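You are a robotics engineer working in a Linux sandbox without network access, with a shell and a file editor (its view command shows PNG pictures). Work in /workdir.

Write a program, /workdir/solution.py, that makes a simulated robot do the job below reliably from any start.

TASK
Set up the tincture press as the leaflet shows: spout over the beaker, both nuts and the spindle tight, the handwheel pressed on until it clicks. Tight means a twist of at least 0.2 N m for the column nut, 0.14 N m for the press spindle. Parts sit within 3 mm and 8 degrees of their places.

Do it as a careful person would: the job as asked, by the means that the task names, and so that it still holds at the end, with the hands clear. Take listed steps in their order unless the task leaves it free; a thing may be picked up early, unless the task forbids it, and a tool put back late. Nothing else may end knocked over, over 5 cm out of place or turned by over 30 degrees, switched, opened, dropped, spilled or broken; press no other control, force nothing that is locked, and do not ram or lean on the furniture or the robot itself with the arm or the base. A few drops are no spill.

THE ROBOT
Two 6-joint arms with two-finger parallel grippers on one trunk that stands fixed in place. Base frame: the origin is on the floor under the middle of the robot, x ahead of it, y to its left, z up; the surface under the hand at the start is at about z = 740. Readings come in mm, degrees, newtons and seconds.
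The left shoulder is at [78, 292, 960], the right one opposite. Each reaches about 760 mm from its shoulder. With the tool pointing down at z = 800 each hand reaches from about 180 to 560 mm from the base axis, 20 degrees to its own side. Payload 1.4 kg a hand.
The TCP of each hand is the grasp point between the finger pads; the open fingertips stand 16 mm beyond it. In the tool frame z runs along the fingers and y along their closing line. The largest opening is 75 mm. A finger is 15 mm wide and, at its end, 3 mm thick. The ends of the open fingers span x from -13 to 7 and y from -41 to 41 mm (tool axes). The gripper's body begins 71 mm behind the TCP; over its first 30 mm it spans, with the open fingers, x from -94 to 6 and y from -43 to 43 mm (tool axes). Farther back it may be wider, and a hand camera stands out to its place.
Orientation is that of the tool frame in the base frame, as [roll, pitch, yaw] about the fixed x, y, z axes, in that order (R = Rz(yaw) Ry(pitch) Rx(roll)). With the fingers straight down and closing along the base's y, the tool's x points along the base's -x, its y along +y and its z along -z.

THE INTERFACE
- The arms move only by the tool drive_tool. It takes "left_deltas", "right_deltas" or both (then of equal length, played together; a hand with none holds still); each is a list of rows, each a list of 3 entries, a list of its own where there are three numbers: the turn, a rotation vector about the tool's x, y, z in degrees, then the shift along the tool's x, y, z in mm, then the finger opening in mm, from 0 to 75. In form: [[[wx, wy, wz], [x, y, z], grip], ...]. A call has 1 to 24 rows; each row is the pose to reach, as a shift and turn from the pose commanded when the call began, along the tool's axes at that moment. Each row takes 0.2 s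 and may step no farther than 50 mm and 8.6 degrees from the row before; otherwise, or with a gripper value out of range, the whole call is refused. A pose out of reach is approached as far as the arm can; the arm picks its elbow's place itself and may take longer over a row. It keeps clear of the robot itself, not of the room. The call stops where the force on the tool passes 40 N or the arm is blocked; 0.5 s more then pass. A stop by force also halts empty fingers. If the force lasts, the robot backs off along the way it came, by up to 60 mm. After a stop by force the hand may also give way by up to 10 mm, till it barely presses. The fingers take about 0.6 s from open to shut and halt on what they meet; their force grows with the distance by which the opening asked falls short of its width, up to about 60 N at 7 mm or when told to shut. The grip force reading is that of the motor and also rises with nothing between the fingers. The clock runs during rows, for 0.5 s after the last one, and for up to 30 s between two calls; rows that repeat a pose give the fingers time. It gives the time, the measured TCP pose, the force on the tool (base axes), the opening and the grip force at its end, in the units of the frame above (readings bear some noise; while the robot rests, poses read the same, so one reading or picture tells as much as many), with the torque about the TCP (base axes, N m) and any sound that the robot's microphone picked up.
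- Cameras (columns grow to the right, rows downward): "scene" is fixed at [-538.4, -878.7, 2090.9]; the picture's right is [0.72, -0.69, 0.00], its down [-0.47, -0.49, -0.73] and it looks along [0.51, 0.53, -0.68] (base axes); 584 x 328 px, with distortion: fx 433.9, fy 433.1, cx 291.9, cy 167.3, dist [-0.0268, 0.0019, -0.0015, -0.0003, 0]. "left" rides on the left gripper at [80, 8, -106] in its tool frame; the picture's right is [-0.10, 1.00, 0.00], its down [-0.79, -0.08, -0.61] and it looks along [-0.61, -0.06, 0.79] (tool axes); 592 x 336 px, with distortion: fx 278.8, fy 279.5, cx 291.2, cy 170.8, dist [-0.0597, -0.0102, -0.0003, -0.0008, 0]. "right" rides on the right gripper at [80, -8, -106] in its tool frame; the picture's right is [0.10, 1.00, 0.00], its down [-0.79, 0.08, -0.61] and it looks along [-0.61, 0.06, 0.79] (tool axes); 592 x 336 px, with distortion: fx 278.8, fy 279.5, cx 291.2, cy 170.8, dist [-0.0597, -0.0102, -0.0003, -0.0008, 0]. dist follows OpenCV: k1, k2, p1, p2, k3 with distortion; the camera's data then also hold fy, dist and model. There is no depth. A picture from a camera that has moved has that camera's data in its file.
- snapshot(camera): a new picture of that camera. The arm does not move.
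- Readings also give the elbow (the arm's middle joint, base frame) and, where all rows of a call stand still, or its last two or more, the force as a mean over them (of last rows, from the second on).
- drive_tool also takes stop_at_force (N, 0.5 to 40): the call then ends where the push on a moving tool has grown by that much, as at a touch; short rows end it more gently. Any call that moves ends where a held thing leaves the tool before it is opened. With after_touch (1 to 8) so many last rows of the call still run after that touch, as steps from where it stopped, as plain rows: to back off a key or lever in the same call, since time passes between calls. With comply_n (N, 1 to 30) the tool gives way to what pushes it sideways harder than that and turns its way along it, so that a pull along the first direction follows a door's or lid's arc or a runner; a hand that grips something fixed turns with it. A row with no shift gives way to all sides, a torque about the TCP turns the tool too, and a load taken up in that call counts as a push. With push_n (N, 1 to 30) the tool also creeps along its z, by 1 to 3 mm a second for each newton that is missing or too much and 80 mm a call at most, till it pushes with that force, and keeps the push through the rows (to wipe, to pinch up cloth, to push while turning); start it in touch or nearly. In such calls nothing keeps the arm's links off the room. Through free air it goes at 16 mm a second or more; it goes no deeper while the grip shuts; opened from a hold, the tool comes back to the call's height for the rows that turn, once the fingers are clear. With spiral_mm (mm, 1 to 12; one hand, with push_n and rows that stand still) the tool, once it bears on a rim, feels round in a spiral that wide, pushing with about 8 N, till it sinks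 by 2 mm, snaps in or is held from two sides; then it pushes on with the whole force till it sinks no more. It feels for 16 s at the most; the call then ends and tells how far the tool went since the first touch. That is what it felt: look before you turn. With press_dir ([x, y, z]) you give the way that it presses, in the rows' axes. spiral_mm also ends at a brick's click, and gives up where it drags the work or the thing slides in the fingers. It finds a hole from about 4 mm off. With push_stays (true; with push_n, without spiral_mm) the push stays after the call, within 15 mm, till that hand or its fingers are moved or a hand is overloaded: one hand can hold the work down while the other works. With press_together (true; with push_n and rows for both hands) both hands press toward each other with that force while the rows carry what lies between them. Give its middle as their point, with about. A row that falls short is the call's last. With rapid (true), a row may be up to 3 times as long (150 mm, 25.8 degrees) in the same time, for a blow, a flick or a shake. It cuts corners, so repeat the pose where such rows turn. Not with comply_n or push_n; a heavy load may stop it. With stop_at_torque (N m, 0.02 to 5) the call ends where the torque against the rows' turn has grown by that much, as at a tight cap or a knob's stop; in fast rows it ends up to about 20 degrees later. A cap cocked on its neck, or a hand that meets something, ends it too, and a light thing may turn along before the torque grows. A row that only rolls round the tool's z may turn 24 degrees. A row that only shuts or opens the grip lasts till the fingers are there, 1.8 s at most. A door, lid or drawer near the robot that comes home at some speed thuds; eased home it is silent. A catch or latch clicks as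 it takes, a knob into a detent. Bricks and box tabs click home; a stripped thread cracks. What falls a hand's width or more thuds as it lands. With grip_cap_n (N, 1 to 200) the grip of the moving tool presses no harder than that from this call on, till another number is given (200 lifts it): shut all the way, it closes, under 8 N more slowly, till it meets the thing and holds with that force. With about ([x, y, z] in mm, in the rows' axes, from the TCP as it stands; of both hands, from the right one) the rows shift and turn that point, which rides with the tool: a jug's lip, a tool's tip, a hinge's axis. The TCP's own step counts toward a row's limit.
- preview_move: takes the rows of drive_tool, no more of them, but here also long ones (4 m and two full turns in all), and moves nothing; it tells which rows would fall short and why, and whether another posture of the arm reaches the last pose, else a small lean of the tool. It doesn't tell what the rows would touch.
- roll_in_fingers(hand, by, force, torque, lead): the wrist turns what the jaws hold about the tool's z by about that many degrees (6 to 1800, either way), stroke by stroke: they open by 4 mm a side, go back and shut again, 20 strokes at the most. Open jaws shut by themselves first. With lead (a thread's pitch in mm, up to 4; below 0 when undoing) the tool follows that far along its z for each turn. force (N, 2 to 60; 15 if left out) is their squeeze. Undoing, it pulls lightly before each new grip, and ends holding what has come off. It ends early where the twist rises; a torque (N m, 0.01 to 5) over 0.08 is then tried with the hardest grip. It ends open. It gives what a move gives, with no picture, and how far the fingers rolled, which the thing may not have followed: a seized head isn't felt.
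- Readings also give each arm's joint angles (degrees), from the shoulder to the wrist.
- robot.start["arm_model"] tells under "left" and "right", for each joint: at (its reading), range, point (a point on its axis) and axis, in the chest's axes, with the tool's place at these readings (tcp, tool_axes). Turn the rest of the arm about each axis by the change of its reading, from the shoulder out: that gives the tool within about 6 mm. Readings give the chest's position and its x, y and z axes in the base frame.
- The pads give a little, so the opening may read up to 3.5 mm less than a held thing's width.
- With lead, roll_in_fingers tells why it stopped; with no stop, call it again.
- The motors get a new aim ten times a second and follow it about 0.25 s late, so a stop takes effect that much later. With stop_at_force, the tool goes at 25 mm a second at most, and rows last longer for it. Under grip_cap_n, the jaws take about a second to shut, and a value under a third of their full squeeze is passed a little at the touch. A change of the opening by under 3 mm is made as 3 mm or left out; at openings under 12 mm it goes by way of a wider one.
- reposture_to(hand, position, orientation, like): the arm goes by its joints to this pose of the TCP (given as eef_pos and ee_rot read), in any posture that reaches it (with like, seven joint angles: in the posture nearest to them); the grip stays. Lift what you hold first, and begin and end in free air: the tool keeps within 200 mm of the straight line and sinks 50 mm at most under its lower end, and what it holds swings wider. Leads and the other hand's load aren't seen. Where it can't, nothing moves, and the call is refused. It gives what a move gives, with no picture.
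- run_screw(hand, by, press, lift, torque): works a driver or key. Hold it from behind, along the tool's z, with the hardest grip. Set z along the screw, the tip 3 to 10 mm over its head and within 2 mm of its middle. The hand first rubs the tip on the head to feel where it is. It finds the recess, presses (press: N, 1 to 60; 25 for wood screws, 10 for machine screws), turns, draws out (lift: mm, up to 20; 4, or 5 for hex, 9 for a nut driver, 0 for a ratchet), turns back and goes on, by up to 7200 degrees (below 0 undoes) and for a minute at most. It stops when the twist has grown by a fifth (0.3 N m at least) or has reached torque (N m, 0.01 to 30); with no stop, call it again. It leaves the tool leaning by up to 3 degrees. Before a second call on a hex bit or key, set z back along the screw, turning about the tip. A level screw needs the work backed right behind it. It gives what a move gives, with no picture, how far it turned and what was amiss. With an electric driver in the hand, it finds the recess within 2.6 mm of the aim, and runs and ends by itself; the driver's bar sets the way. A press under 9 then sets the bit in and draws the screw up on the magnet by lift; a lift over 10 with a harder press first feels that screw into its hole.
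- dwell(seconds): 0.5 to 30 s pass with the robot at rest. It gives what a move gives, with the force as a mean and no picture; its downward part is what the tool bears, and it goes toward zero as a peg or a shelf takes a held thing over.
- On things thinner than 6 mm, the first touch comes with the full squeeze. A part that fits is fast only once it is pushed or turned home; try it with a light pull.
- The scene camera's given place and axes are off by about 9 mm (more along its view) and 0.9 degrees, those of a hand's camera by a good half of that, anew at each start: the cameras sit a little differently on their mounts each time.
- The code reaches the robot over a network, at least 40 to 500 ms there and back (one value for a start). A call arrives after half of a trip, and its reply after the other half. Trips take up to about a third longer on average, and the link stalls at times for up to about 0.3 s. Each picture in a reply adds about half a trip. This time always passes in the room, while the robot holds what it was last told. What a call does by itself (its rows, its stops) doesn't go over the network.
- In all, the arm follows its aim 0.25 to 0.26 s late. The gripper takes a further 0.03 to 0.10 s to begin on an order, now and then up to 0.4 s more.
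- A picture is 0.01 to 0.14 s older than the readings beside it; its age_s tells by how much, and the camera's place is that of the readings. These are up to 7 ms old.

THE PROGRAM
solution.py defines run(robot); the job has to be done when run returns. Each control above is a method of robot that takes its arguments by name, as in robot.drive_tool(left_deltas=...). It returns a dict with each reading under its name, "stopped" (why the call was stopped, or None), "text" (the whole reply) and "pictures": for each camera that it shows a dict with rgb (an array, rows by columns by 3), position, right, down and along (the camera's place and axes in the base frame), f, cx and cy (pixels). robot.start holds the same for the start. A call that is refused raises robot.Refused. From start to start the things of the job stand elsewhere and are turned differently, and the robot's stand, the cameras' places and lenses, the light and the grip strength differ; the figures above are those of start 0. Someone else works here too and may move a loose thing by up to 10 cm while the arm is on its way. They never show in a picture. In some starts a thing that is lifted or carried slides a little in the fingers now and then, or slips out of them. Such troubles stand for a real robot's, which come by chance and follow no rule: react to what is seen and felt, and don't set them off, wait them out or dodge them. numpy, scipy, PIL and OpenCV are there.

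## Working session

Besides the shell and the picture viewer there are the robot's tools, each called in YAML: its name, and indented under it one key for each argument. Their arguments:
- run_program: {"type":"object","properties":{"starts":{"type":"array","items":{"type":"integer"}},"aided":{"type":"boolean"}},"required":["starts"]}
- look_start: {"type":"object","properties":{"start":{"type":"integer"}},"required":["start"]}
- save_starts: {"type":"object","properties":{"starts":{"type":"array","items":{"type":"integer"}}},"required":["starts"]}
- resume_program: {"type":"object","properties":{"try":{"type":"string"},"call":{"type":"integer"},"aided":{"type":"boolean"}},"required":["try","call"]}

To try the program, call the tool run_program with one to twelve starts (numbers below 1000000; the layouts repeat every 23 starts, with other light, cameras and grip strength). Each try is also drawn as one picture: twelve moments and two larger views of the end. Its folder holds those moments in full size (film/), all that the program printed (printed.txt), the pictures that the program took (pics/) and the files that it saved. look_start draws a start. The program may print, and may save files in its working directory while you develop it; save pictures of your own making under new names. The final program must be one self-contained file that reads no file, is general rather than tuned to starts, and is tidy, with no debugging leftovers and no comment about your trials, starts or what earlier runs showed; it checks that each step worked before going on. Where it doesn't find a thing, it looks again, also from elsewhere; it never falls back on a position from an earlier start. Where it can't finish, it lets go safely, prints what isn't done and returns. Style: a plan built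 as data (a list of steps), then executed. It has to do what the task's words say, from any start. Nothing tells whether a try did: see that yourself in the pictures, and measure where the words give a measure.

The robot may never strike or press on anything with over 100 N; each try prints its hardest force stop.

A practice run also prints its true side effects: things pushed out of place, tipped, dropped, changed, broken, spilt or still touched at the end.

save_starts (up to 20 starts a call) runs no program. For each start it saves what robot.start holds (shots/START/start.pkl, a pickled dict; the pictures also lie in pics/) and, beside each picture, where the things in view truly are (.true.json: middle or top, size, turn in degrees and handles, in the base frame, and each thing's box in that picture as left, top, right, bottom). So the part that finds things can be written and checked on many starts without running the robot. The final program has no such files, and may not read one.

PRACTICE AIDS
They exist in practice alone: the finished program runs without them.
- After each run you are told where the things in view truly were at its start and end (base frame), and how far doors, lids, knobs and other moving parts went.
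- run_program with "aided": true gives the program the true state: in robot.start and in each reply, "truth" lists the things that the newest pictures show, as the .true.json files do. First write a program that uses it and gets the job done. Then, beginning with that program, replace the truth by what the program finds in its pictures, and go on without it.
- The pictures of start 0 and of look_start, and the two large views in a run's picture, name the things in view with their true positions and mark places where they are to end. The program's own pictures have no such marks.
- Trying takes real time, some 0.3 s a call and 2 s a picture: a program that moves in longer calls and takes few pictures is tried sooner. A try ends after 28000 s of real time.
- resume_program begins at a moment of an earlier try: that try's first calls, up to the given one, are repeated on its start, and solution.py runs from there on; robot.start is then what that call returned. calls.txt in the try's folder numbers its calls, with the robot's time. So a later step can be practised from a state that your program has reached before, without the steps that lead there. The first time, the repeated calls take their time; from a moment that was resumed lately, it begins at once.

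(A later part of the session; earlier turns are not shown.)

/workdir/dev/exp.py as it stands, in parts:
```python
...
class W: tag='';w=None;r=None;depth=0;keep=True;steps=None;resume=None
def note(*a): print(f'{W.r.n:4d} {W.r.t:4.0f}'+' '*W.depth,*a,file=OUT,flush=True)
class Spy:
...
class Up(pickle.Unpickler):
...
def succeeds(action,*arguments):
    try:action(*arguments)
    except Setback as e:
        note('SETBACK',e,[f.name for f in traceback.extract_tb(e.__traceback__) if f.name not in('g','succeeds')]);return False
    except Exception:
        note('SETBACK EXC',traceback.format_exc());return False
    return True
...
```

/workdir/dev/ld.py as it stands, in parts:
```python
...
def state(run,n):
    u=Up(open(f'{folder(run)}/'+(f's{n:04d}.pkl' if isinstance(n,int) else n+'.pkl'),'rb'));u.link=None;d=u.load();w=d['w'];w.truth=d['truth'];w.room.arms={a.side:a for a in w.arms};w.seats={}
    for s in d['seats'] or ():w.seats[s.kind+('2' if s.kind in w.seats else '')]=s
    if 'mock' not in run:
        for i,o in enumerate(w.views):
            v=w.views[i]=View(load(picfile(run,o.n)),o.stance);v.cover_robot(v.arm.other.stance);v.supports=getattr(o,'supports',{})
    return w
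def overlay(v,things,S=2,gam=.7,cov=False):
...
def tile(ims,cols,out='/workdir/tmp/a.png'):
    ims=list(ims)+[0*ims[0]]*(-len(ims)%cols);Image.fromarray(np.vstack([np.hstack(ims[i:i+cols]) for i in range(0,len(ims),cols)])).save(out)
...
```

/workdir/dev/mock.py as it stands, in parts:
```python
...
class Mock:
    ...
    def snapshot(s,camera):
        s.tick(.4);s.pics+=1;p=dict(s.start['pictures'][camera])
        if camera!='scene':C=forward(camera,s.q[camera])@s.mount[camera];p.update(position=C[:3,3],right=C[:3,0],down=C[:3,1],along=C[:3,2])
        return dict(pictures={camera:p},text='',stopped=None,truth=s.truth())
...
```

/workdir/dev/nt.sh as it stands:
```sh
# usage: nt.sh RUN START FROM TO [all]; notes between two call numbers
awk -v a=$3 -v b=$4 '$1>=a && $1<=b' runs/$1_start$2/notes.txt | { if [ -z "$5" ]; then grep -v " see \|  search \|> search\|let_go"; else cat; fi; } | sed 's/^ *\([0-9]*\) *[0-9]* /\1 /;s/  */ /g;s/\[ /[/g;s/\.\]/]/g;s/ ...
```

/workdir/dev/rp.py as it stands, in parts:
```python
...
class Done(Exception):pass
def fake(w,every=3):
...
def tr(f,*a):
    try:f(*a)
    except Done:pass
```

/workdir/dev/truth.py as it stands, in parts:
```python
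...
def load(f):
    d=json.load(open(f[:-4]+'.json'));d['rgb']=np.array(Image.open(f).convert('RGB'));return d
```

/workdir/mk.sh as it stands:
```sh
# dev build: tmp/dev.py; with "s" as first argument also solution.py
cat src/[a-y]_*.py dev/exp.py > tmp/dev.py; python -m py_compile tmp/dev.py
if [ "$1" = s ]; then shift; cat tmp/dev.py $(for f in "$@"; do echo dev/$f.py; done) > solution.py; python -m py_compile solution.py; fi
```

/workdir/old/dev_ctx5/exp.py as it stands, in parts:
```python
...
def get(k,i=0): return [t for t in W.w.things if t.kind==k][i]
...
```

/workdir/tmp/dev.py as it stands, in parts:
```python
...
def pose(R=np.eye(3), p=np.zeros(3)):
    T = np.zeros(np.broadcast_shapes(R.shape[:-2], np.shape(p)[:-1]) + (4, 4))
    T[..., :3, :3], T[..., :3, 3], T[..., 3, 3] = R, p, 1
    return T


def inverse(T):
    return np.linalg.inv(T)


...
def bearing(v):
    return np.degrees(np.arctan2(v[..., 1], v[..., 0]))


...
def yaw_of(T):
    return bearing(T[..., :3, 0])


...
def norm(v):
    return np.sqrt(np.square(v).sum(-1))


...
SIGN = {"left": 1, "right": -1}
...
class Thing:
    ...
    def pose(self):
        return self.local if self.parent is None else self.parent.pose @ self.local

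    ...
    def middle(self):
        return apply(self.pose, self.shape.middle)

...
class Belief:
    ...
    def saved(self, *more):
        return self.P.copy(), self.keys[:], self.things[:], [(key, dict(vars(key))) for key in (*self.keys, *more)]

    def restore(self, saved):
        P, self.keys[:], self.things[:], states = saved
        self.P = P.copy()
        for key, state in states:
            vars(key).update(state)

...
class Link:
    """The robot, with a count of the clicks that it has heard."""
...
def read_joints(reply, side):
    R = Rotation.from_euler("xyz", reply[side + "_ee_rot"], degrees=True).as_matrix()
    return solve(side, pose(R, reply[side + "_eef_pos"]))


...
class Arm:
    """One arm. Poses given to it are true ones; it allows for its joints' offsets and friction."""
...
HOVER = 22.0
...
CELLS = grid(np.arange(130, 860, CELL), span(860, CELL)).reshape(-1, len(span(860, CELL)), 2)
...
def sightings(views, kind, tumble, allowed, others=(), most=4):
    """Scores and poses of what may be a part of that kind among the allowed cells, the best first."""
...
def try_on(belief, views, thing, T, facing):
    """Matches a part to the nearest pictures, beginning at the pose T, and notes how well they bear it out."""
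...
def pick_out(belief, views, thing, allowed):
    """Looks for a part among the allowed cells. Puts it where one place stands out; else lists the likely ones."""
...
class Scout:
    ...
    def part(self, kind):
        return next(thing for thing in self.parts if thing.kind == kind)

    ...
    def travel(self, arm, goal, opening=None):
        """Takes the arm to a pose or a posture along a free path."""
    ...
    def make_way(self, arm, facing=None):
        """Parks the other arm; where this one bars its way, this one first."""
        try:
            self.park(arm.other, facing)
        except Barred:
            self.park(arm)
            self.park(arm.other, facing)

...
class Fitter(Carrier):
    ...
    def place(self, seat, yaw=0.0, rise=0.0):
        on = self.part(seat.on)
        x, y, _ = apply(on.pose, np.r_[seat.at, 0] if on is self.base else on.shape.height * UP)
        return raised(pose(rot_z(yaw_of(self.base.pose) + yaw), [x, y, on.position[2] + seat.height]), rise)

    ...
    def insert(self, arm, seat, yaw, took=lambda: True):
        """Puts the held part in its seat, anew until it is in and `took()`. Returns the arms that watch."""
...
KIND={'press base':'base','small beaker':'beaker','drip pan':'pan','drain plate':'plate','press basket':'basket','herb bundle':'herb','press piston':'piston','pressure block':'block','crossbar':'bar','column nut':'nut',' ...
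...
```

```bash
cd /workdir; cat > tmp/t61.py <<'EOF'
import sys;sys.path.insert(0,'/workdir/dev')
from rp import *
def ret(w,*a):raise Done()
print('49');w=state('025_start49','step14');w.views=[];fake(w,3);w.link=type('L',(),{'clicks':0})();tr(w.press_on,w.seats['wheel'])
print('50');w=state('025_start50',926);fake(w,4);s=w.seats['spindle'];arm=s.thing.parent;tr(w.insert,arm,s,150.)
print('67');w=state('025_start67',136);fake(w,3);s=w.seats['pan'];arm=s.thing.parent;tr(w.insert,arm,s,0.)
EOF
sed -i "s/^    if 'mock' not in run:/    if 'mock' not in run and isinstance(n,int):/" dev/ld.py; python tmp/t61.py 2>&1 | cut -c1-170
```

```text
49
 drive right 24 other [-21. -13. 103.  82.  95.   8.]
   [ 36  15  78  71  73 -43] tcp [ 352  -72 1023] body [ 199 -200 1231] 52 113 oth 321 {}
   [ 33   9  87  68  78 -28] tcp [ 343 -109 1012] body [ 185 -220 1232] 52 114 oth 350 {}
   [29  8 95 62 83 -9] tcp [ 343 -138  981] body [ 185 -231 1222] 52 122 oth 390 {}
   [ 25   7 103  57  89   9] tcp [ 340 -166  950] body [ 241 -206 1048] 32 114 oth 427 {}
   [ 22   5 112  52  95  27] tcp [ 335 -193  919] body [ 229 -188 1017] 32 106 oth 424 {}
   [ 18   4 120  46 100  46] tcp [ 329 -221  889] body [ 230 -171  982] 32 78 oth 409 {}
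   [ 14   3 129  41 106  64] tcp [ 321 -251  861] body [ 243 -163  944] 32 62 oth 410 {}
   [ 10   2 138  36 112  83] tcp [ 309 -285  835] body [ 263 -168  906] 32 69 oth 428 {}
   [ 10   1 139  35 113  86] tcp [ 306 -291  831] body [ 189 -279 1149] 52 70 oth 433 {}
50
 drive right 26 other [-20. -15. 106.  78.  89.  -2.]
   [  3  44  83  63  94 -14] tcp [ 414 -306  823] body [ 356 -331  952] 32 170 oth 482 {}
   [  1  35  79  66  86 -15] tcp [ 439 -293  891] body [ 314 -298 1162] 52 173 oth 482 {}
   [ -1  19  91  52  71 -17] tcp [ 452 -268  950] body [ 247 -307 1202] 52 147 oth 481 {}
   [ -4   2 103  38  56 -18] tcp [ 445 -246 1021] body [ 172 -309 1222] 52 128 oth 470 {}
   [ -7 -14 115  24  41 -20] tcp [ 412 -225 1090] body [  96 -305 1220] 52 118 oth 457 {}
   [  0 -13 123   5  41 -15] tcp [ 427 -187 1075] body [ 143 -301 1204] 52 103 oth 462 {}
   [ 10  -2 127 -15  51  -9] tcp [ 461 -129 1022] body [ 185 -279 1178] 52 93 oth 464 {}
   [ 10  -2 127 -15  51  -9] tcp [ 461 -129 1022] body [ 185 -279 1178] 52 93 oth 464 {}
 drive left 13 other [ 10.  -2. 127. -15.  51.  -9.]
   [-17 -13 103  75  89  -1] tcp [ 272  362 1031] body [ 165  339 1125] 32 60 oth 457 {}
   [ 7  1 91 60 90 -1] tcp [ 401  259 1039] body [ 274  280 1105] 32 134 oth 328 {}
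   [27 13 81 47 91  0] tcp [ 456  101 1045] body [ 204  227 1231] 52 133 oth 176 {}
   [38 19 76 39 91  0] tcp [ 452   -4 1047] body [ 210  182 1222] 52 114 oth 80 {}
   [38 19 76 39 91  0] tcp [ 452   -4 1047] body [ 210  182 1222] 52 114 oth 80 {}
67
 drive left 18 other [-18. -15. 105.  80.  88.   3.]
   [-19  27 111  44  80  89] tcp [410 345 829] body [ 256  368 1151] 52 128 oth 496 {}
   [-18  23 103  56  80  88] tcp [412 340 883] body [ 248  362 1174] 52 134 oth 494 {}
   [-7 30 95 58 79 89] tcp [445 275 877] body [ 284  330 1163] 52 150 oth 488 {}
   [ 3 36 87 60 79 90] tcp [462 206 872] body [ 309  289 1152] 52 165 oth 466 {}
   [12 41 80 61 79 90] tcp [465 135 865] body [ 324  243 1139] 52 178 oth 403 {}
   [21 46 73 62 78 91] tcp [454  64 857] body [ 329  196 1126] 52 190 oth 339 {'base': 12}
   [23 47 72 62 78 91] tcp [450  54 856] body [ 329  188 1124] 52 192 oth 328 {'base': 2}
 drive right 3 other [23. 47. 72. 62. 78. 91.]
   [-19 -15 104  80  88   3] tcp [ 248 -363 1034] body [ 147 -335 1133] 32 58 oth 332 {}
   [-19 -15 104  80  88   3] tcp [ 248 -363 1034] body [ 147 -335 1133] 32 58 oth 332 {}
 drive right 14 other [23. 47. 72. 62. 78. 91.]
   [-18 -13 103  76  86   0] tcp [ 273 -360 1033] body [ 165 -341 1127] 32 62 oth 321 {}
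   [ -9   1  99  61  77 -10] tcp [ 375 -323 1002] body [ 256 -353 1078] 32 115 oth 260 {}
   [ -1  14  96  45  68 -20] tcp [ 460 -259  962] body [ 226 -301 1208] 52 139 oth 193 {}
   [  8  26  92  30  59 -30] tcp [ 519 -173  916] body [ 277 -269 1174] 52 151 oth 123 {}
   [ 15  37  89  17  52 -38] tcp [543 -93 874] body [ 309 -234 1138] 52 165 oth 67 {}
   [ 15  37  89  17  52 -38] tcp [543 -93 874] body [ 309 -234 1138] 52 165 oth 67 {}
```

```bash
cd /workdir; cat > dev/x12.py <<'EOF'

def run(robot):
    r=robot.start;print(r['text'][:1200])
    for s in SIGN:print(s,read_joints(r,s))
    robot.snapshot(camera='scene');robot.snapshot(camera='right')
    r=robot.dwell(seconds=1.5)
    for s in SIGN:print(s,read_joints(r,s))
EOF
sh mk.sh s x12
```

```text
(no output)
```

resume_program:
  try: "025_start67"
  call: 139

```text
start 67: the program ran to its end; ended at 269 s after 3 calls; force stops 0; side effects: tp pan is still touched; picture: runs/026_start67/film.png
truly, at the start (base frame, mm): press base middle [569.0, 10.0, 842.0], turned -5.0 degrees; small beaker middle [644.0, -133.0, 760.0], turned -131.0 degrees; drip pan middle [588.0, 197.0, 751.0], turned 36.0 degrees; drain plate middle [439.0, 476.0, 745.0], turned -140.0 degrees; press basket middle [528.0, 359.0, 775.0], turned -113.0 degrees; herb bundle middle [668.0, 312.0, 764.0], turned 97.0 degrees; press piston middle [464.0, 193.0, 755.0], turned 1.0 degrees; pressure block middle [482.0, 264.0, 752.0], turned -83.0 degrees; crossbar middle [478.0, -182.0, 751.0], turned 62.0 degrees; column nut middle [385.0, -109.0, 747.0], turned 3.0 degrees; column nut middle [624.0, -372.0, 747.0], turned 93.0 degrees; press spindle middle [614.0, -264.0, 751.0], turned -51.0 degrees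; handwheel middle [436.0, -469.0, 749.0], turned 97.0 degrees; screw rest middle [538.0, -350.0, 757.0], turned -90.0 degrees; cleaning cloth middle [533.0, -742.0, 921.0], its own corners [[463.0, -664.0, 913.0], [459.0, -674.0, 919.0], [444.0, -682.0, 922.0], [468.0, -663.0, 929.0]], 27% lying open
truly, at the end (base frame, mm): press base middle [479.0, 27.0, 842.0], turned -6.0 degrees; small beaker middle [474.0, -19.0, 780.0], turned -62.0 degrees; drip pan middle [478.0, 38.0, 839.0], turned -6.0 degrees; drain plate middle [439.0, 476.0, 745.0], turned -140.0 degrees; press basket middle [528.0, 359.0, 775.0], turned -113.0 degrees; herb bundle middle [668.0, 312.0, 764.0], turned 97.0 degrees; press piston middle [464.0, 193.0, 755.0], turned 1.0 degrees; pressure block middle [482.0, 264.0, 752.0], turned -83.0 degrees; crossbar middle [477.0, -184.0, 751.0], turned 64.0 degrees; column nut middle [385.0, -109.0, 747.0], turned 3.0 degrees; column nut middle [624.0, -372.0, 747.0], turned 93.0 degrees; press spindle middle [614.0, -264.0, 751.0], turned -51.0 degrees; handwheel middle [436.0, -469.0, 749.0], turned 97.0 degrees; leaflet middle [830.0, -3.0, 873.0], turned -84.0 degrees; screw rest middle [538.0, -350.0, 757.0], turned -90.0 degrees
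time_s: 267.2
left_eef_pos: [446.1, 59.7, 848.6]
left_ee_rot: [178.4, -10.5, -112.1]
left_ft_force: [-6.9, 3.0, -1.5]
left_torque: [0.04, 0.02, -0.05]
left_opening: 5.4
left_grasp_force: 31.0
left_joint angles: [22.6, 46.3, 0.0, 72.2, 63.1, 79.5, 90.2]
left_elbow: [254.9, 218.9, 1142.1]
right_eef_pos: [562.7, -49.6, 927.7]
right_ee_rot: [178.9, 45.5, -100.0]
right_ft_force: [-5.9, -2.5, -1.0]
right_torque: [-0.08, 0.07, -0.07]
right_opening: 0.0
right_grasp_force: 15.2
right_joint angles: [18.4, 54.8, 0.0, 42.0, 58.5, 50.5, -53.0]
right_elbow: [284.0, -225.1, 1111.9]
right joints allow a turn about the tool's z of: [20.0, -60.0]
chest position: [-0.0, 0.1, 959.9]
chest axes: [[1.0, 0.0, 0.0], [0.0, 1.0, 0.0], [0.0, 0.0, 1.0]]
left [22.6 46.3 72.2 63.  79.5 90.2]
right [ 18.4  54.8  41.9  58.5  50.5 -53. ]
left [22.6 46.3 72.2 63.  79.5 90.2]
right [ 18.5  54.9  41.8  58.1  50.4 -53.2]
```

```bash
cd /workdir; cat >> dev/exp.py <<'EOF'
_regain=Arm.regain
def regain(self,q):
    note('# regain',self.side[0],'aim',self.aim,'dev',self.joints-self.aim-self.sag,'F',W.r.rep[self.side+'_ft_force'],W.r.rep[self.side+'_torque']);return _regain(self,q)
Arm.regain=regain
EOF
cat > dev/x12.py <<'EOF'

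def run(robot):
    W.r=Spy(robot);W.keep=False
    u=Up(open('/workdir/runs/025_start67/s0136.pkl','rb'));u.link=Link(W.r);d=u.load();W.r.n=d['n'];w=W.w=d['w']
    s=d['seats'][1];arm=s.thing.parent
    _call=u.link.call
    def call(name,**k):
        if name=='drive_tool':
            k2={a:b for a,b in k.items() if a.endswith('deltas')};note(robot.preview_move(**k2)['text'][:500].replace('\n',' | '))
        r=_call(name,**k);note(name,[a.aim for a in w.arms],[read_joints(r,h) for h in SIGN] if name!='snapshot' else '');return r
    u.link.call=call
    w.make_way(arm);w.travel(arm, w.place(s, 0, s.entry + HOVER) @ inverse(s.thing.local))
    succeeds(w.watch,arm,s)
EOF
sh mk.sh s x12
```

```text
(no output)
```

resume_program:
  try: "025_start67"
  call: 136

```text
start 67: the program ran to its end; ended at 268 s after 7 calls; force stops 0; side effects: tp pan is still touched; picture: runs/027_start67/film.png
truly, at the start (base frame, mm): press base middle [569.0, 10.0, 842.0], turned -5.0 degrees; small beaker middle [644.0, -133.0, 760.0], turned -131.0 degrees; drip pan middle [588.0, 197.0, 751.0], turned 36.0 degrees; drain plate middle [439.0, 476.0, 745.0], turned -140.0 degrees; press basket middle [528.0, 359.0, 775.0], turned -113.0 degrees; herb bundle middle [668.0, 312.0, 764.0], turned 97.0 degrees; press piston middle [464.0, 193.0, 755.0], turned 1.0 degrees; pressure block middle [482.0, 264.0, 752.0], turned -83.0 degrees; crossbar middle [478.0, -182.0, 751.0], turned 62.0 degrees; column nut middle [385.0, -109.0, 747.0], turned 3.0 degrees; column nut middle [624.0, -372.0, 747.0], turned 93.0 degrees; press spindle middle [614.0, -264.0, 751.0], turned -51.0 degrees; handwheel middle [436.0, -469.0, 749.0], turned 97.0 degrees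; screw rest middle [538.0, -350.0, 757.0], turned -90.0 degrees; cleaning cloth middle [533.0, -742.0, 921.0], its own corners [[463.0, -664.0, 913.0], [459.0, -674.0, 919.0], [444.0, -682.0, 922.0], [468.0, -663.0, 929.0]], 27% lying open
truly, at the end (base frame, mm): press base middle [479.0, 27.0, 842.0], turned -6.0 degrees; small beaker middle [474.0, -19.0, 780.0], turned -62.0 degrees; drip pan middle [478.0, 38.0, 839.0], turned -6.0 degrees; drain plate middle [439.0, 476.0, 745.0], turned -140.0 degrees; press basket middle [528.0, 359.0, 775.0], turned -113.0 degrees; herb bundle middle [668.0, 312.0, 764.0], turned 97.0 degrees; press piston middle [464.0, 193.0, 755.0], turned 1.0 degrees; pressure block middle [482.0, 264.0, 752.0], turned -83.0 degrees; crossbar middle [477.0, -184.0, 751.0], turned 64.0 degrees; column nut middle [385.0, -109.0, 747.0], turned 3.0 degrees; column nut middle [624.0, -372.0, 747.0], turned 93.0 degrees; handwheel middle [436.0, -469.0, 749.0], turned 97.0 degrees; leaflet middle [830.0, -3.0, 873.0], turned -84.0 degrees; screw rest middle [538.0, -350.0, 757.0], turned -90.0 degrees
```

```bash
cd /workdir; sed 's/array//g;s/  */ /g' runs/027_start67/notes.txt | cut -c1-520
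```

```text
 136 0 every row is in reach
 137 259 drive_tool [([22.6, 46.9, 71.8, 62.4, 78.3, 90.6]), ([-19.2, -15.2, 104.2, 79.9, 88.2, 2.6])] [([22.6, 46.4, 72.1, 63.1, 79.5, 90.1]), ([-18. , -14.7, 104.1, 79.7, 88.2, 2.7])]
 137 259 every row is in reach
 138 264 drive_tool [([22.6, 46.9, 71.8, 62.4, 78.3, 90.6]), ([-19.2, -15.2, 104.2, 79.9, 88.2, 2.6])] [([22.6, 46.4, 72. , 63.1, 79.5, 90.2]), ([-18.2, -14.8, 104.1, 79.6, 88.1, 2.6])]
 138 264 every row is in reach
 139 267 drive_tool [([22.6, 46.9, 71.8, 62.4, 78.3, 90.6]), ([ 17.7, 53.8, 46.2, 55.3, 49.6, -53.9])] [([22.6, 46.4, 72.1, 63. , 79.5, 90.3]), ([ 18.4, 54.7, 41.9, 58.7, 50.5, -53. ])]
 139 267 # regain r aim [ 17.7 53.8 46.2 55.3 49.6 -53.9] dev [ 0.7 0.6 -4.4 3.3 0.9 0.8] F [-10.5, -2.4, -1.7] [-0.1, 0.13, -0.03]
 140 268 reposture_to [([22.6, 46.9, 71.8, 62.4, 78.3, 90.6]), ([ 17.7, 53.8, 46.2, 55.3, 49.6, -53.9])] [([22.6, 46.4, 72.1, 63. , 79.5, 90.3]), ([ 18.4, 54.7, 41.7, 58.6, 50.5, -53.2])]
 140 268 SETBACK something holds the arm back ['watch', 'reaches', 'travel', 'run', 'drive']
```

```bash
cd /workdir; C=150 sh dev/nt.sh 025 47 770 900 | grep -v "^[0-9]* examine\|stroke" | head -50;  C=170 sh dev/nt.sh 025 56 385 480 | grep -v "^[0-9]* examine" | head -50
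```

```text
829 # drive_tool stopped in row 18 (right hand): the torque grew by the amount asked; the commanded pose is now the measured one
835 # drive_tool stopped in row 18 (right hand): the torque grew by the amount asked; the commanded pose is now the measured one
841 # drive_tool stopped in row 18 (right hand): the torque grew by the amount asked; the commanded pose is now the measured one
845 DONE 12 nut
845 STEP 13 screw the spindle in tight
845 start_thread spindle
845 take spindle .
847 > confirm False spindle s0.62 e[-26 -15 -1] z11 t83/83
849 > confirm False spindle s0.62 e[-5 -4 -1] z11 t83/83
851 > confirm False spindle s0.57 e[-12 -13 0] z11 t83/83
853 > confirm False spindle s0.57 e[-4 -3 -1] z11 t83/83
855 > confirm False spindle s0.49 e[0 -12 0] z11 t83/83
857 > confirm False spindle s0.55 e[-4 -3 -1] z11 t83/83
859 > confirm False spindle s0.51 e[-11 3 -1] z11 t83/83
861 > confirm False spindle s0.55 e[-4 -3 -1] z11 t83/83
863 > confirm False spindle s0.56 e[-7 -1 -1] z11 t83/83
865 > confirm False spindle s0.50 e[-4 -3 -1] z11 t83/83
865 SETBACK the spindle could not be taken ['screw_on', 'start_thread', 'fetch', 'take']
865 recover
867 start_thread spindle
867 take spindle .
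869 > confirm True spindle s0.49 e[-4 -3 -1] z11 t84/83
869 grasp R spindle [0 0 0]p180 [-8 0 67]p82
878 > grasp True local[64.3 -2.2 15.8] open25.1 pitch3 spindle s0.77 e[-4 -3 0] z54 t85/85
878 insert R spindle 150.0 .
893 > touch_down rel[-0.6 -1.6 28.5] tilt1.2 yaw150 spindle s0.84 e[-1 1 1] z235 t1/1
896 > ease_down True rel[0.3 0.1 19.2] tilt0.2 yaw150 spindle s0.84 e[-1 1 0] z226 t0/0 lag[0 0.9 1 2.7 -0.1 0.3]
900 > insert reach413 pitch84
391 > drag base s0.57 e[6 -1 1] z102 t0/0 y-1 at[394 -72 843] yaw-105
391 > plan_haul -
391 DONE 9 place_base
391 STEP 10 lay the crossbar on the columns
391 take bar .
391 free_up bar
391 draw_near bar
391 > plan_haul haul c3.8 R pt[-72 0 17.8] pitch30 to[592 -325] way[]
398 > confirm False bar s0.92 e[3 -3 0] z11 t0/0
398 > plan_haul haul c3.8 R pt[-72 0 17.8] pitch15 to[589 -300] way[]
405 > confirm False bar s0.95 e[4 -4 0] z11 t0/0
405 > plan_haul haul c3.8 R pt[-72 0 17.8] pitch15 to[590 -300] way[]
412 > confirm False bar s0.57 e[1 17 0] z11 t0/0
412 > plan_haul haul c3.9 R pt[-72 0 17.8] pitch30 to[596 -324] way[]
419 > confirm False bar s0.94 e[3 -4 0] z11 t0/0
419 > plan_haul haul c3.8 R pt[-72 0 17.8] pitch15 to[588 -300] way[]
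426 > confirm False bar s0.94 e[4 -4 0] z11 t0/0
426 > plan_haul haul c3.8 R pt[-72 0 17.8] pitch15 to[584 -283] way[]
433 > confirm False bar s0.98 e[4 -7 0] z11 t0/0
433 > plan_haul haul c3.8 R pt[-72 0 17.8] pitch15 to[590 -303] way[]
440 > confirm False bar s0.90 e[4 -4 0] z11 t0/0
440 > plan_haul haul c3.8 R pt[-72 0 17.8] pitch15 to[590 -301] way[]
447 > confirm False bar s0.96 e[4 -4 0] z11 t0/0
447 SETBACK the way for the bar could not be cleared ['stack', 'fetch', 'take', 'free_up', 'draw_near', 'haul']
447 recover
449 take bar .
449 free_up bar
449 draw_near bar
449 > plan_haul haul c3.9 R pt[-72 0 17.8] pitch15 to[589 -300] way[]
453 > confirm True bar s0.60 e[3 -3 0] z11 t0/0
453 drag R bar [-72 0 17.8] [602 -247 776]p15 [563.6 -232.7 757.8]
463 > drag bar s0.89 e[5 -4 0] z11 t0/0 at[590 -291 751] yaw-67
466 > confirm True bar s0.78 e[5 -1 0] z11 t0/0
466 grasp R bar [0 -0 -0]p180 [-6 0 20]p35
474 > grasp True local[4.5 -0.1 18 ] open29.9 pitch34 bar s0.65 e[6 -1 0] z48 t2/2
474 insert R bar 180
```

```bash
cd /workdir; C=150 sh dev/nt.sh 025 56 391 405 all; cat > tmp/t62.py <<'EOF'
import sys;sys.path.insert(0,'/workdir/dev')
from ld import *
ims=[]
for run,n,k in(('025_start56',393,'bar'),('025_start56',400,'bar'),('025_start47',847,'spindle'),('025_start47',849,'spindle')):
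    w=state(run,n);t=w.part(k);v=w.views[0];print(run,n,t.middle.round(),round(yaw_of(t.pose)),t.support,[(x['centre'],x['yaw']) for x in w.truth if KIND.get(x['name'])==k])
    others=[o for o in w.things if o is not t];sv=w.belief.saved(t);was=t.pose
    for sc,T in sightings([v],k,t.tumble,norm(CELLS-t.middle[:2])<130,others)+[(0,was)]:
        try_on(w.belief,[v],t,T,was[:3,0]);print('  ',round(sc,3),T[:2,3].round(),t.middle.round(),round(bearing(t.pose[:3,2 if k=='spindle' else 0])),round(t.support,2));w.belief.restore(sv)
    r=pick_out(w.belief,[v],t,norm(CELLS-t.middle[:2])<130);print(r);ims.append(overlay(v,w.things,1))
tile(ims,2)
EOF
python tmp/t62.py
```

```text
391 see r base s0.57 e[6 -1 1] z102 t0/0 y-1
391 > drag base s0.57 e[6 -1 1] z102 t0/0 y-1 at[394 -72 843] yaw-105
391 > plan_haul -
391 DONE 9 place_base
391 STEP 10 lay the crossbar on the columns
391 take bar .
391 free_up bar
391 draw_near bar
391 > plan_haul haul c3.8 R pt[-72 0 17.8] pitch30 to[592 -325] way[]
395 see r
395 search bar (.) .
395 examine [600.6 -249.7 751 ] 337.9
398 see r
398 > search True bar s0.92 e[3 -3 0] z11 t0/0
398 > confirm False bar s0.92 e[3 -3 0] z11 t0/0
398 search bar (.) .
398 > search True bar s0.95 e[3 -4 0] z11 t0/0
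398 > plan_haul haul c3.8 R pt[-72 0 17.8] pitch15 to[589 -300] way[]
402 see r
402 search bar (.) .
402 examine [605.9 -269.4 751 ] 337.9
405 see r
405 > search True bar s0.95 e[4 -4 0] z11 t0/0
405 > confirm False bar s0.95 e[4 -4 0] z11 t0/0
405 search bar (.) .
405 > search True bar s0.93 e[4 -4 0] z11 t0/0
405 > plan_haul haul c3.8 R pt[-72 0 17.8] pitch15 to[590 -300] way[]Traceback (most recent call last):
  File "/workdir/tmp/t62.py", line 5, in <module>
    w=state(run,n);t=w.part(k);v=w.views[0];print(run,n,t.middle.round(),round(yaw_of(t.pose)),t.support,[(x['centre'],x['yaw']) for x in w.truth if KIND.get(x['name'])==k])
  File "/workdir/dev/ld.py", line 16, in state
    u=Up(open(f'{folder(run)}/'+(f's{n:04d}.pkl' if isinstance(n,int) else n+'.pkl'),'rb'));u.link=None;d=u.load();w=d['w'];w.truth=d['truth'];w.room.arms={a.side:a for a in w.arms};w.seats={}
         ~~~~^^^^^^^^^^^^^^^^^^^^^^^^^^^^^^^^^^^^^^^^^^^^^^^^^^^^^^^^^^^^^^^^^^^^^^^^^^^^^
FileNotFoundError: [Errno 2] No such file or directory: '/workdir/runs/025_start56/s0393.pkl'
```

View /workdir/tmp/a.png

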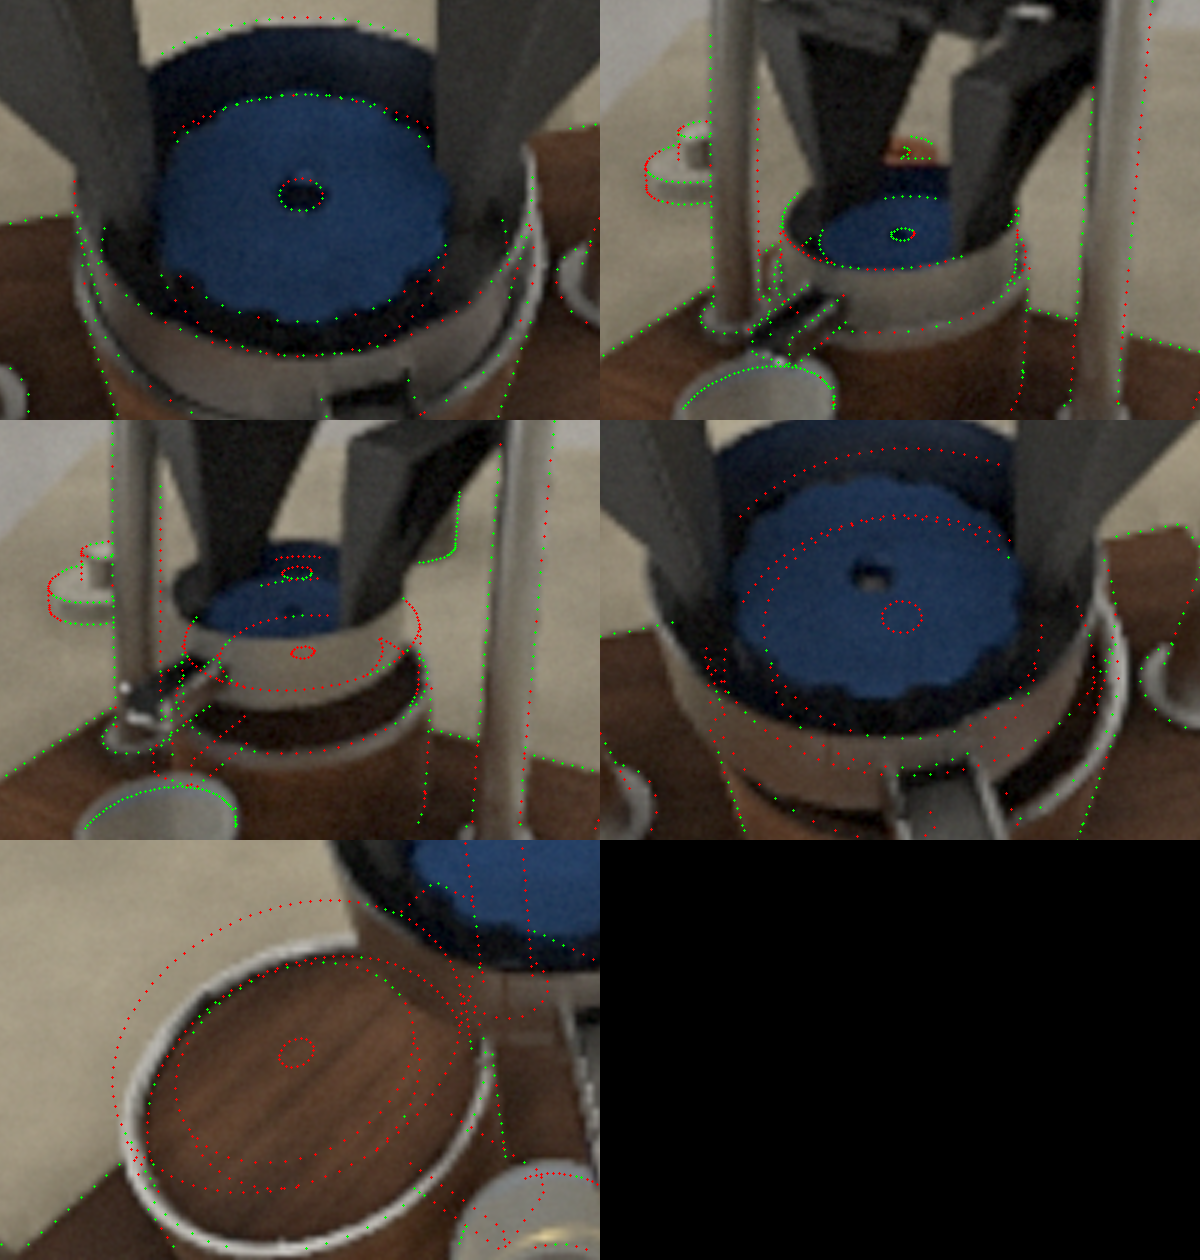

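```bash
cd /workdir; sed -i 's/393/395/;s/,400,/,402,/' tmp/t62.py; python tmp/t62.py
```

```text
025_start56 395 [ 609. -325.  751.] -84 0.91875 [([607.0, -323.0, 751.0], -83.0)]
   0.377 [ 602. -250.] [ 601. -251.  751.] -84 0.55
   0 [ 609. -325.] [ 609. -325.  751.] -84 0.91
(False, [array([ 600.86, -251.21,  751.  ]), array([ 609.23, -324.75,  751.  ])])
025_start56 402 [ 613. -327.  751.] -84 0.93125 [([607.0, -323.0, 751.0], -83.0)]
   0.494 [ 606. -266.] [ 606. -269.  751.] -84 0.59
   0 [ 613. -327.] [ 612. -327.  751.] -84 0.94
(False, [array([ 605.86, -269.41,  751.  ]), array([ 612.26, -326.87,  751.01])])
025_start47 847 [ 423. -362.  751.] 10 0.4049586776859504 [([428.0, -358.0, 751.0], -172.0)]
   0.14 [ 440. -349.] [ 402. -373.  750.] -171 0.62
   0 [ 381. -368.] [ 423. -362.  751.] 8 0.4
(True, [])
025_start47 849 [ 402. -373.  750.] -170 0.28289473684210525 [([428.0, -358.0, 751.0], -172.0)]
   0.161 [ 380. -364.] [ 423. -362.  750.] 6 0.62
   0.027 [ 495. -345.] [ 455. -354.  750.] -165 0.41
   0 [ 444. -367.] [ 421. -368.  748.] 178 0.48
(True, [])
```

View /workdir/tmp/a.png

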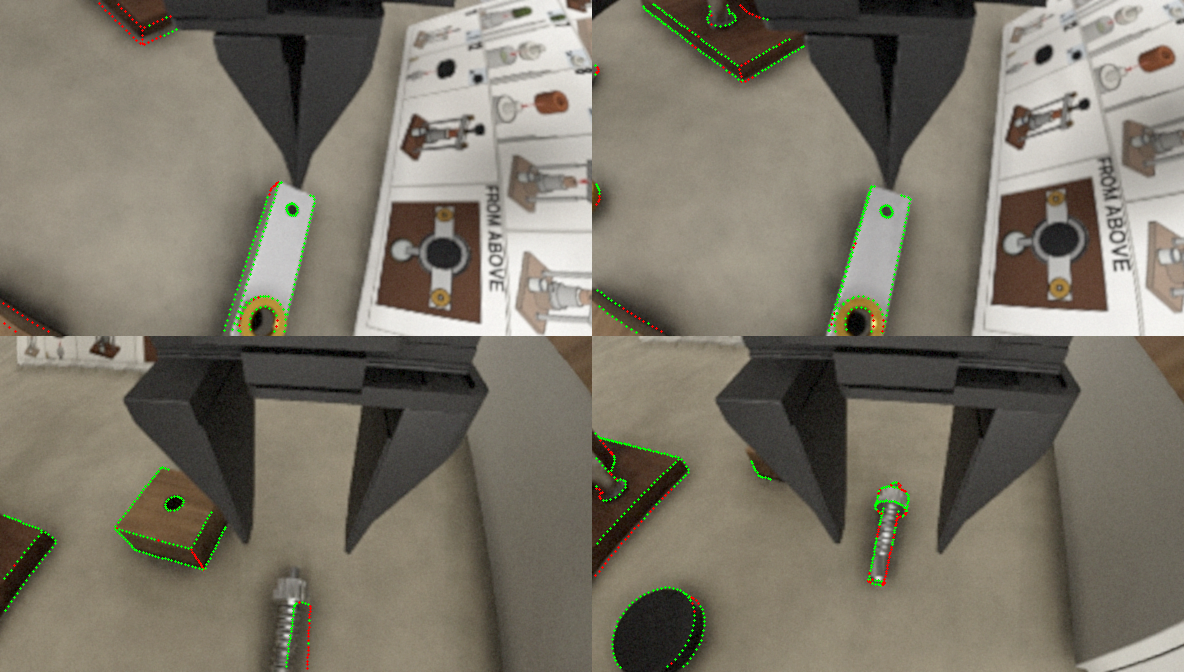

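```bash
cd /workdir; grep -h "plate" old/src_021b/k_plan.py old/src_021b/f_planning.py | head -4; for r in 021 025; do for d in runs/${r}_start*; do awk '/STEP 4/{f=1} /STEP 5/{f=0} f' $d/notes.txt | grep "touch_down\|ease_down\|> insert\|> stack\| see . . base.*pan s" | awk -v d=${d#runs/} 'BEGIN{printf "%s ",d} /touch_down/{match($0,/z[0-9]+ t[0-9]+\/[0-9]+/);printf "T %s ",substr($0,RSTART,RLENGTH)} /ease_down/{match($0,/z[0-9]+ t[0-9]+\/[0-9]+/);z=substr($0,RSTART,RLENGTH);match($0,/rel\[[^]]*\]/);r=substr($0,RSTART+4,RLENGTH-5);n=split(r,a," ");printf "E(%s) %s ",a[n],z} /> insert/{printf "%s ",$NF} /> stack/{match($0,/z[0-9]+ t[0-9]+\/[0-9]+/);printf "=> %s",substr($0,RSTART,RLENGTH)} END{print ""}'; done; done; grep -n "def arm_balls" -B22 -A22 src/b_shapes.py | sed -n 1,60p
```

```text
    plate = Seat("plate", "pan", 3, 12, halt=4, aim=1.3)
    basket = Seat("basket", "plate", 0, 11)
        Step("draw the base near", Fitter.place_base, ([beaker, pan, plate, basket, herb, piston, block],), needed=False),
        Step("lay the drain plate on the pan's pin", Fitter.stack, (plate,)),
021_start12 T z78 t1/3 E(-0.6) z71 t0/2 pitch7 => z70 t0/0
021_start13 T z78 t1/1 E(1.) z72 t1/3 pitch27 => z70 t0/0
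021_start14 T z88 t0/2 E(-0.4) z72 t1/2 pitch7 => z70 t0/0
021_start15 T z82 t0/1 E(5.) z77 t1/0 pitch44 
021_start26 T z78 t1/3 E(0.2) z73 t2/3 pitch7 => z70 t0/0
021_start30 T z77 t2/0 E(5.7) z76 t1/1 pitch40 T z79 t1/2 E(3.3) z76 t0/1 pitch15 => z70 t0/0
021_start32 T z80 t0/2 E(0.5) z71 t1/1 pitch7 => z70 t0/0
021_start34 T z80 t0/2 E(-1.9) z70 t1/0 pitch7 => z70 t0/0
021_start41 T z80 t1/1 E(4.4) z76 t0/0 pitch45 => z75 t0/13
021_start43 T z79 t0/2 E(4.2) z76 t0/2 pitch16 
021_start6 T z80 t1/2 E(0.2) z71 t1/1 pitch7 => z70 t0/0
021_start8 T z79 t0/2 E(2.2) z74 t5/10 pitch21 => z70 t0/0
025_start46 T z75 t1/2 E(-1.4) z71 t0/2 pitch7 => z70 t0/0
025_start47 T z73 t1/1 E(0.7) z70 t2/1 pitch12 => z70 t0/0
025_start48 T z78 t0/1 E(-1.4) z70 t0/0 pitch6 => z70 t0/0
025_start49 T z74 t1/1 E(-1.3) z70 t2/0 pitch12 => z70 t0/0
025_start50 T z75 t0/1 E(-1.7) z71 t0/1 pitch11 => z70 t0/0
025_start51 T z76 t1/1 E(-1.7) z70 t2/1 pitch12 => z70 t0/0
025_start56 T z74 t0/4 E(-1.6) z71 t1/1 pitch13 => z70 t0/0
025_start62 T z75 t0/3 E(-1.9) z70 t2/0 pitch12 => z70 t0/0
025_start63 T z73 t1/3 E(-1.3) z71 t1/2 pitch8 => z136 t0/11
025_start65 T z77 t0/2 E(-0.7) z70 t1/1 pitch32 => z75 t0/0
025_start67 T z74 t1/2 E(-1.9) z70 t1/0 pitch21 => z70 t0/0
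025_start68 T z75 t0/3 E(-3.) z70 t0/0 pitch8 => z70 t0/0
217-    return hulls
218-
219-
220-@functools.lru_cache(maxsize=None)
221-def gripper_balls(side, opening):
222-    """The gripper as balls (x, y, z, radius in the tool's frame), with a margin that grows away from the tips."""
223-    points = np.vstack([np.linspace(a, b, 2 + int(norm(a - b) / 5)) for hull in gripper_hulls(side, opening)[:6]
224-                        for a, b in itertools.combinations(hull, 2)])
225-    cells = np.floor(points / np.where(points[:, 2:] > -12, [6, 3, 6], [13, 9, 13]))
226-    points = points[np.unique(cells, axis=0, return_index=True)[1]]
227-    fingers = np.c_[points, np.interp(-points[:, 2], [0, 60], [0, 6])]
228-    rails = np.c_[grid(np.linspace(-84, -4, 4), [-32, 0, 32], [-80]), np.full(12, 21)]
229-    return np.vstack([fingers, rails, [[-44, 0, -112, 42], [-44, 0, -140, 42], [-44, 0, -170, 46], [5, 0, -120, 20],
230-                                       [30, 0, -120, 20], [56, 0, -120, 20], [84, 8 * SIGN[side], -117, 32]]])
231-
232-
233-def wrist_motor(side, points, axes):
234-    """Points in the motor that stands out from the wrist, and in its bracket."""
235-    out, up = SIGN[side] * axes[..., 4, :], (points[..., 3, :] - points[..., 4, :]) / WRIST
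236-    return np.stack([points[..., 4, :] + a * out + b * up for a, b in ((35, 0), (62, 0), (55, 40))], -2)
237-
238-
239:def arm_balls(side, q, opening):
240-    """Middles and radii of balls that cover an arm, for each of the postures."""
241-    points, axes, tool = chain(side, q)
242-    hand = gripper_balls(side, round(opening))
243-    links = [np.linspace(points[..., k, :], points[..., k + 1, :], n, axis=-2) for k, n in ((1, 6), (2, 7), (3, 2))]
244-    radii = np.r_[0, np.full(5, 60), np.full(7, 52), np.full(2, 48), np.full(3, 39), hand[:, 3]]
245-    return np.concatenate(links + [wrist_motor(side, points, axes), apply(tool, hand[:, :3])], -2), radii
246-
247-
248-BODY = Shape(Box((-80, -450, 850), (162, 450, 895)), Box((-80, -450, TABLE), (140, 450, 850)),
249-             Box((-200, -110, 895), (60, 110, 2000)),
250-             *[Drum(58, 895, 1050, at=shoulder(side)[:2]) for side in SIGN])
```

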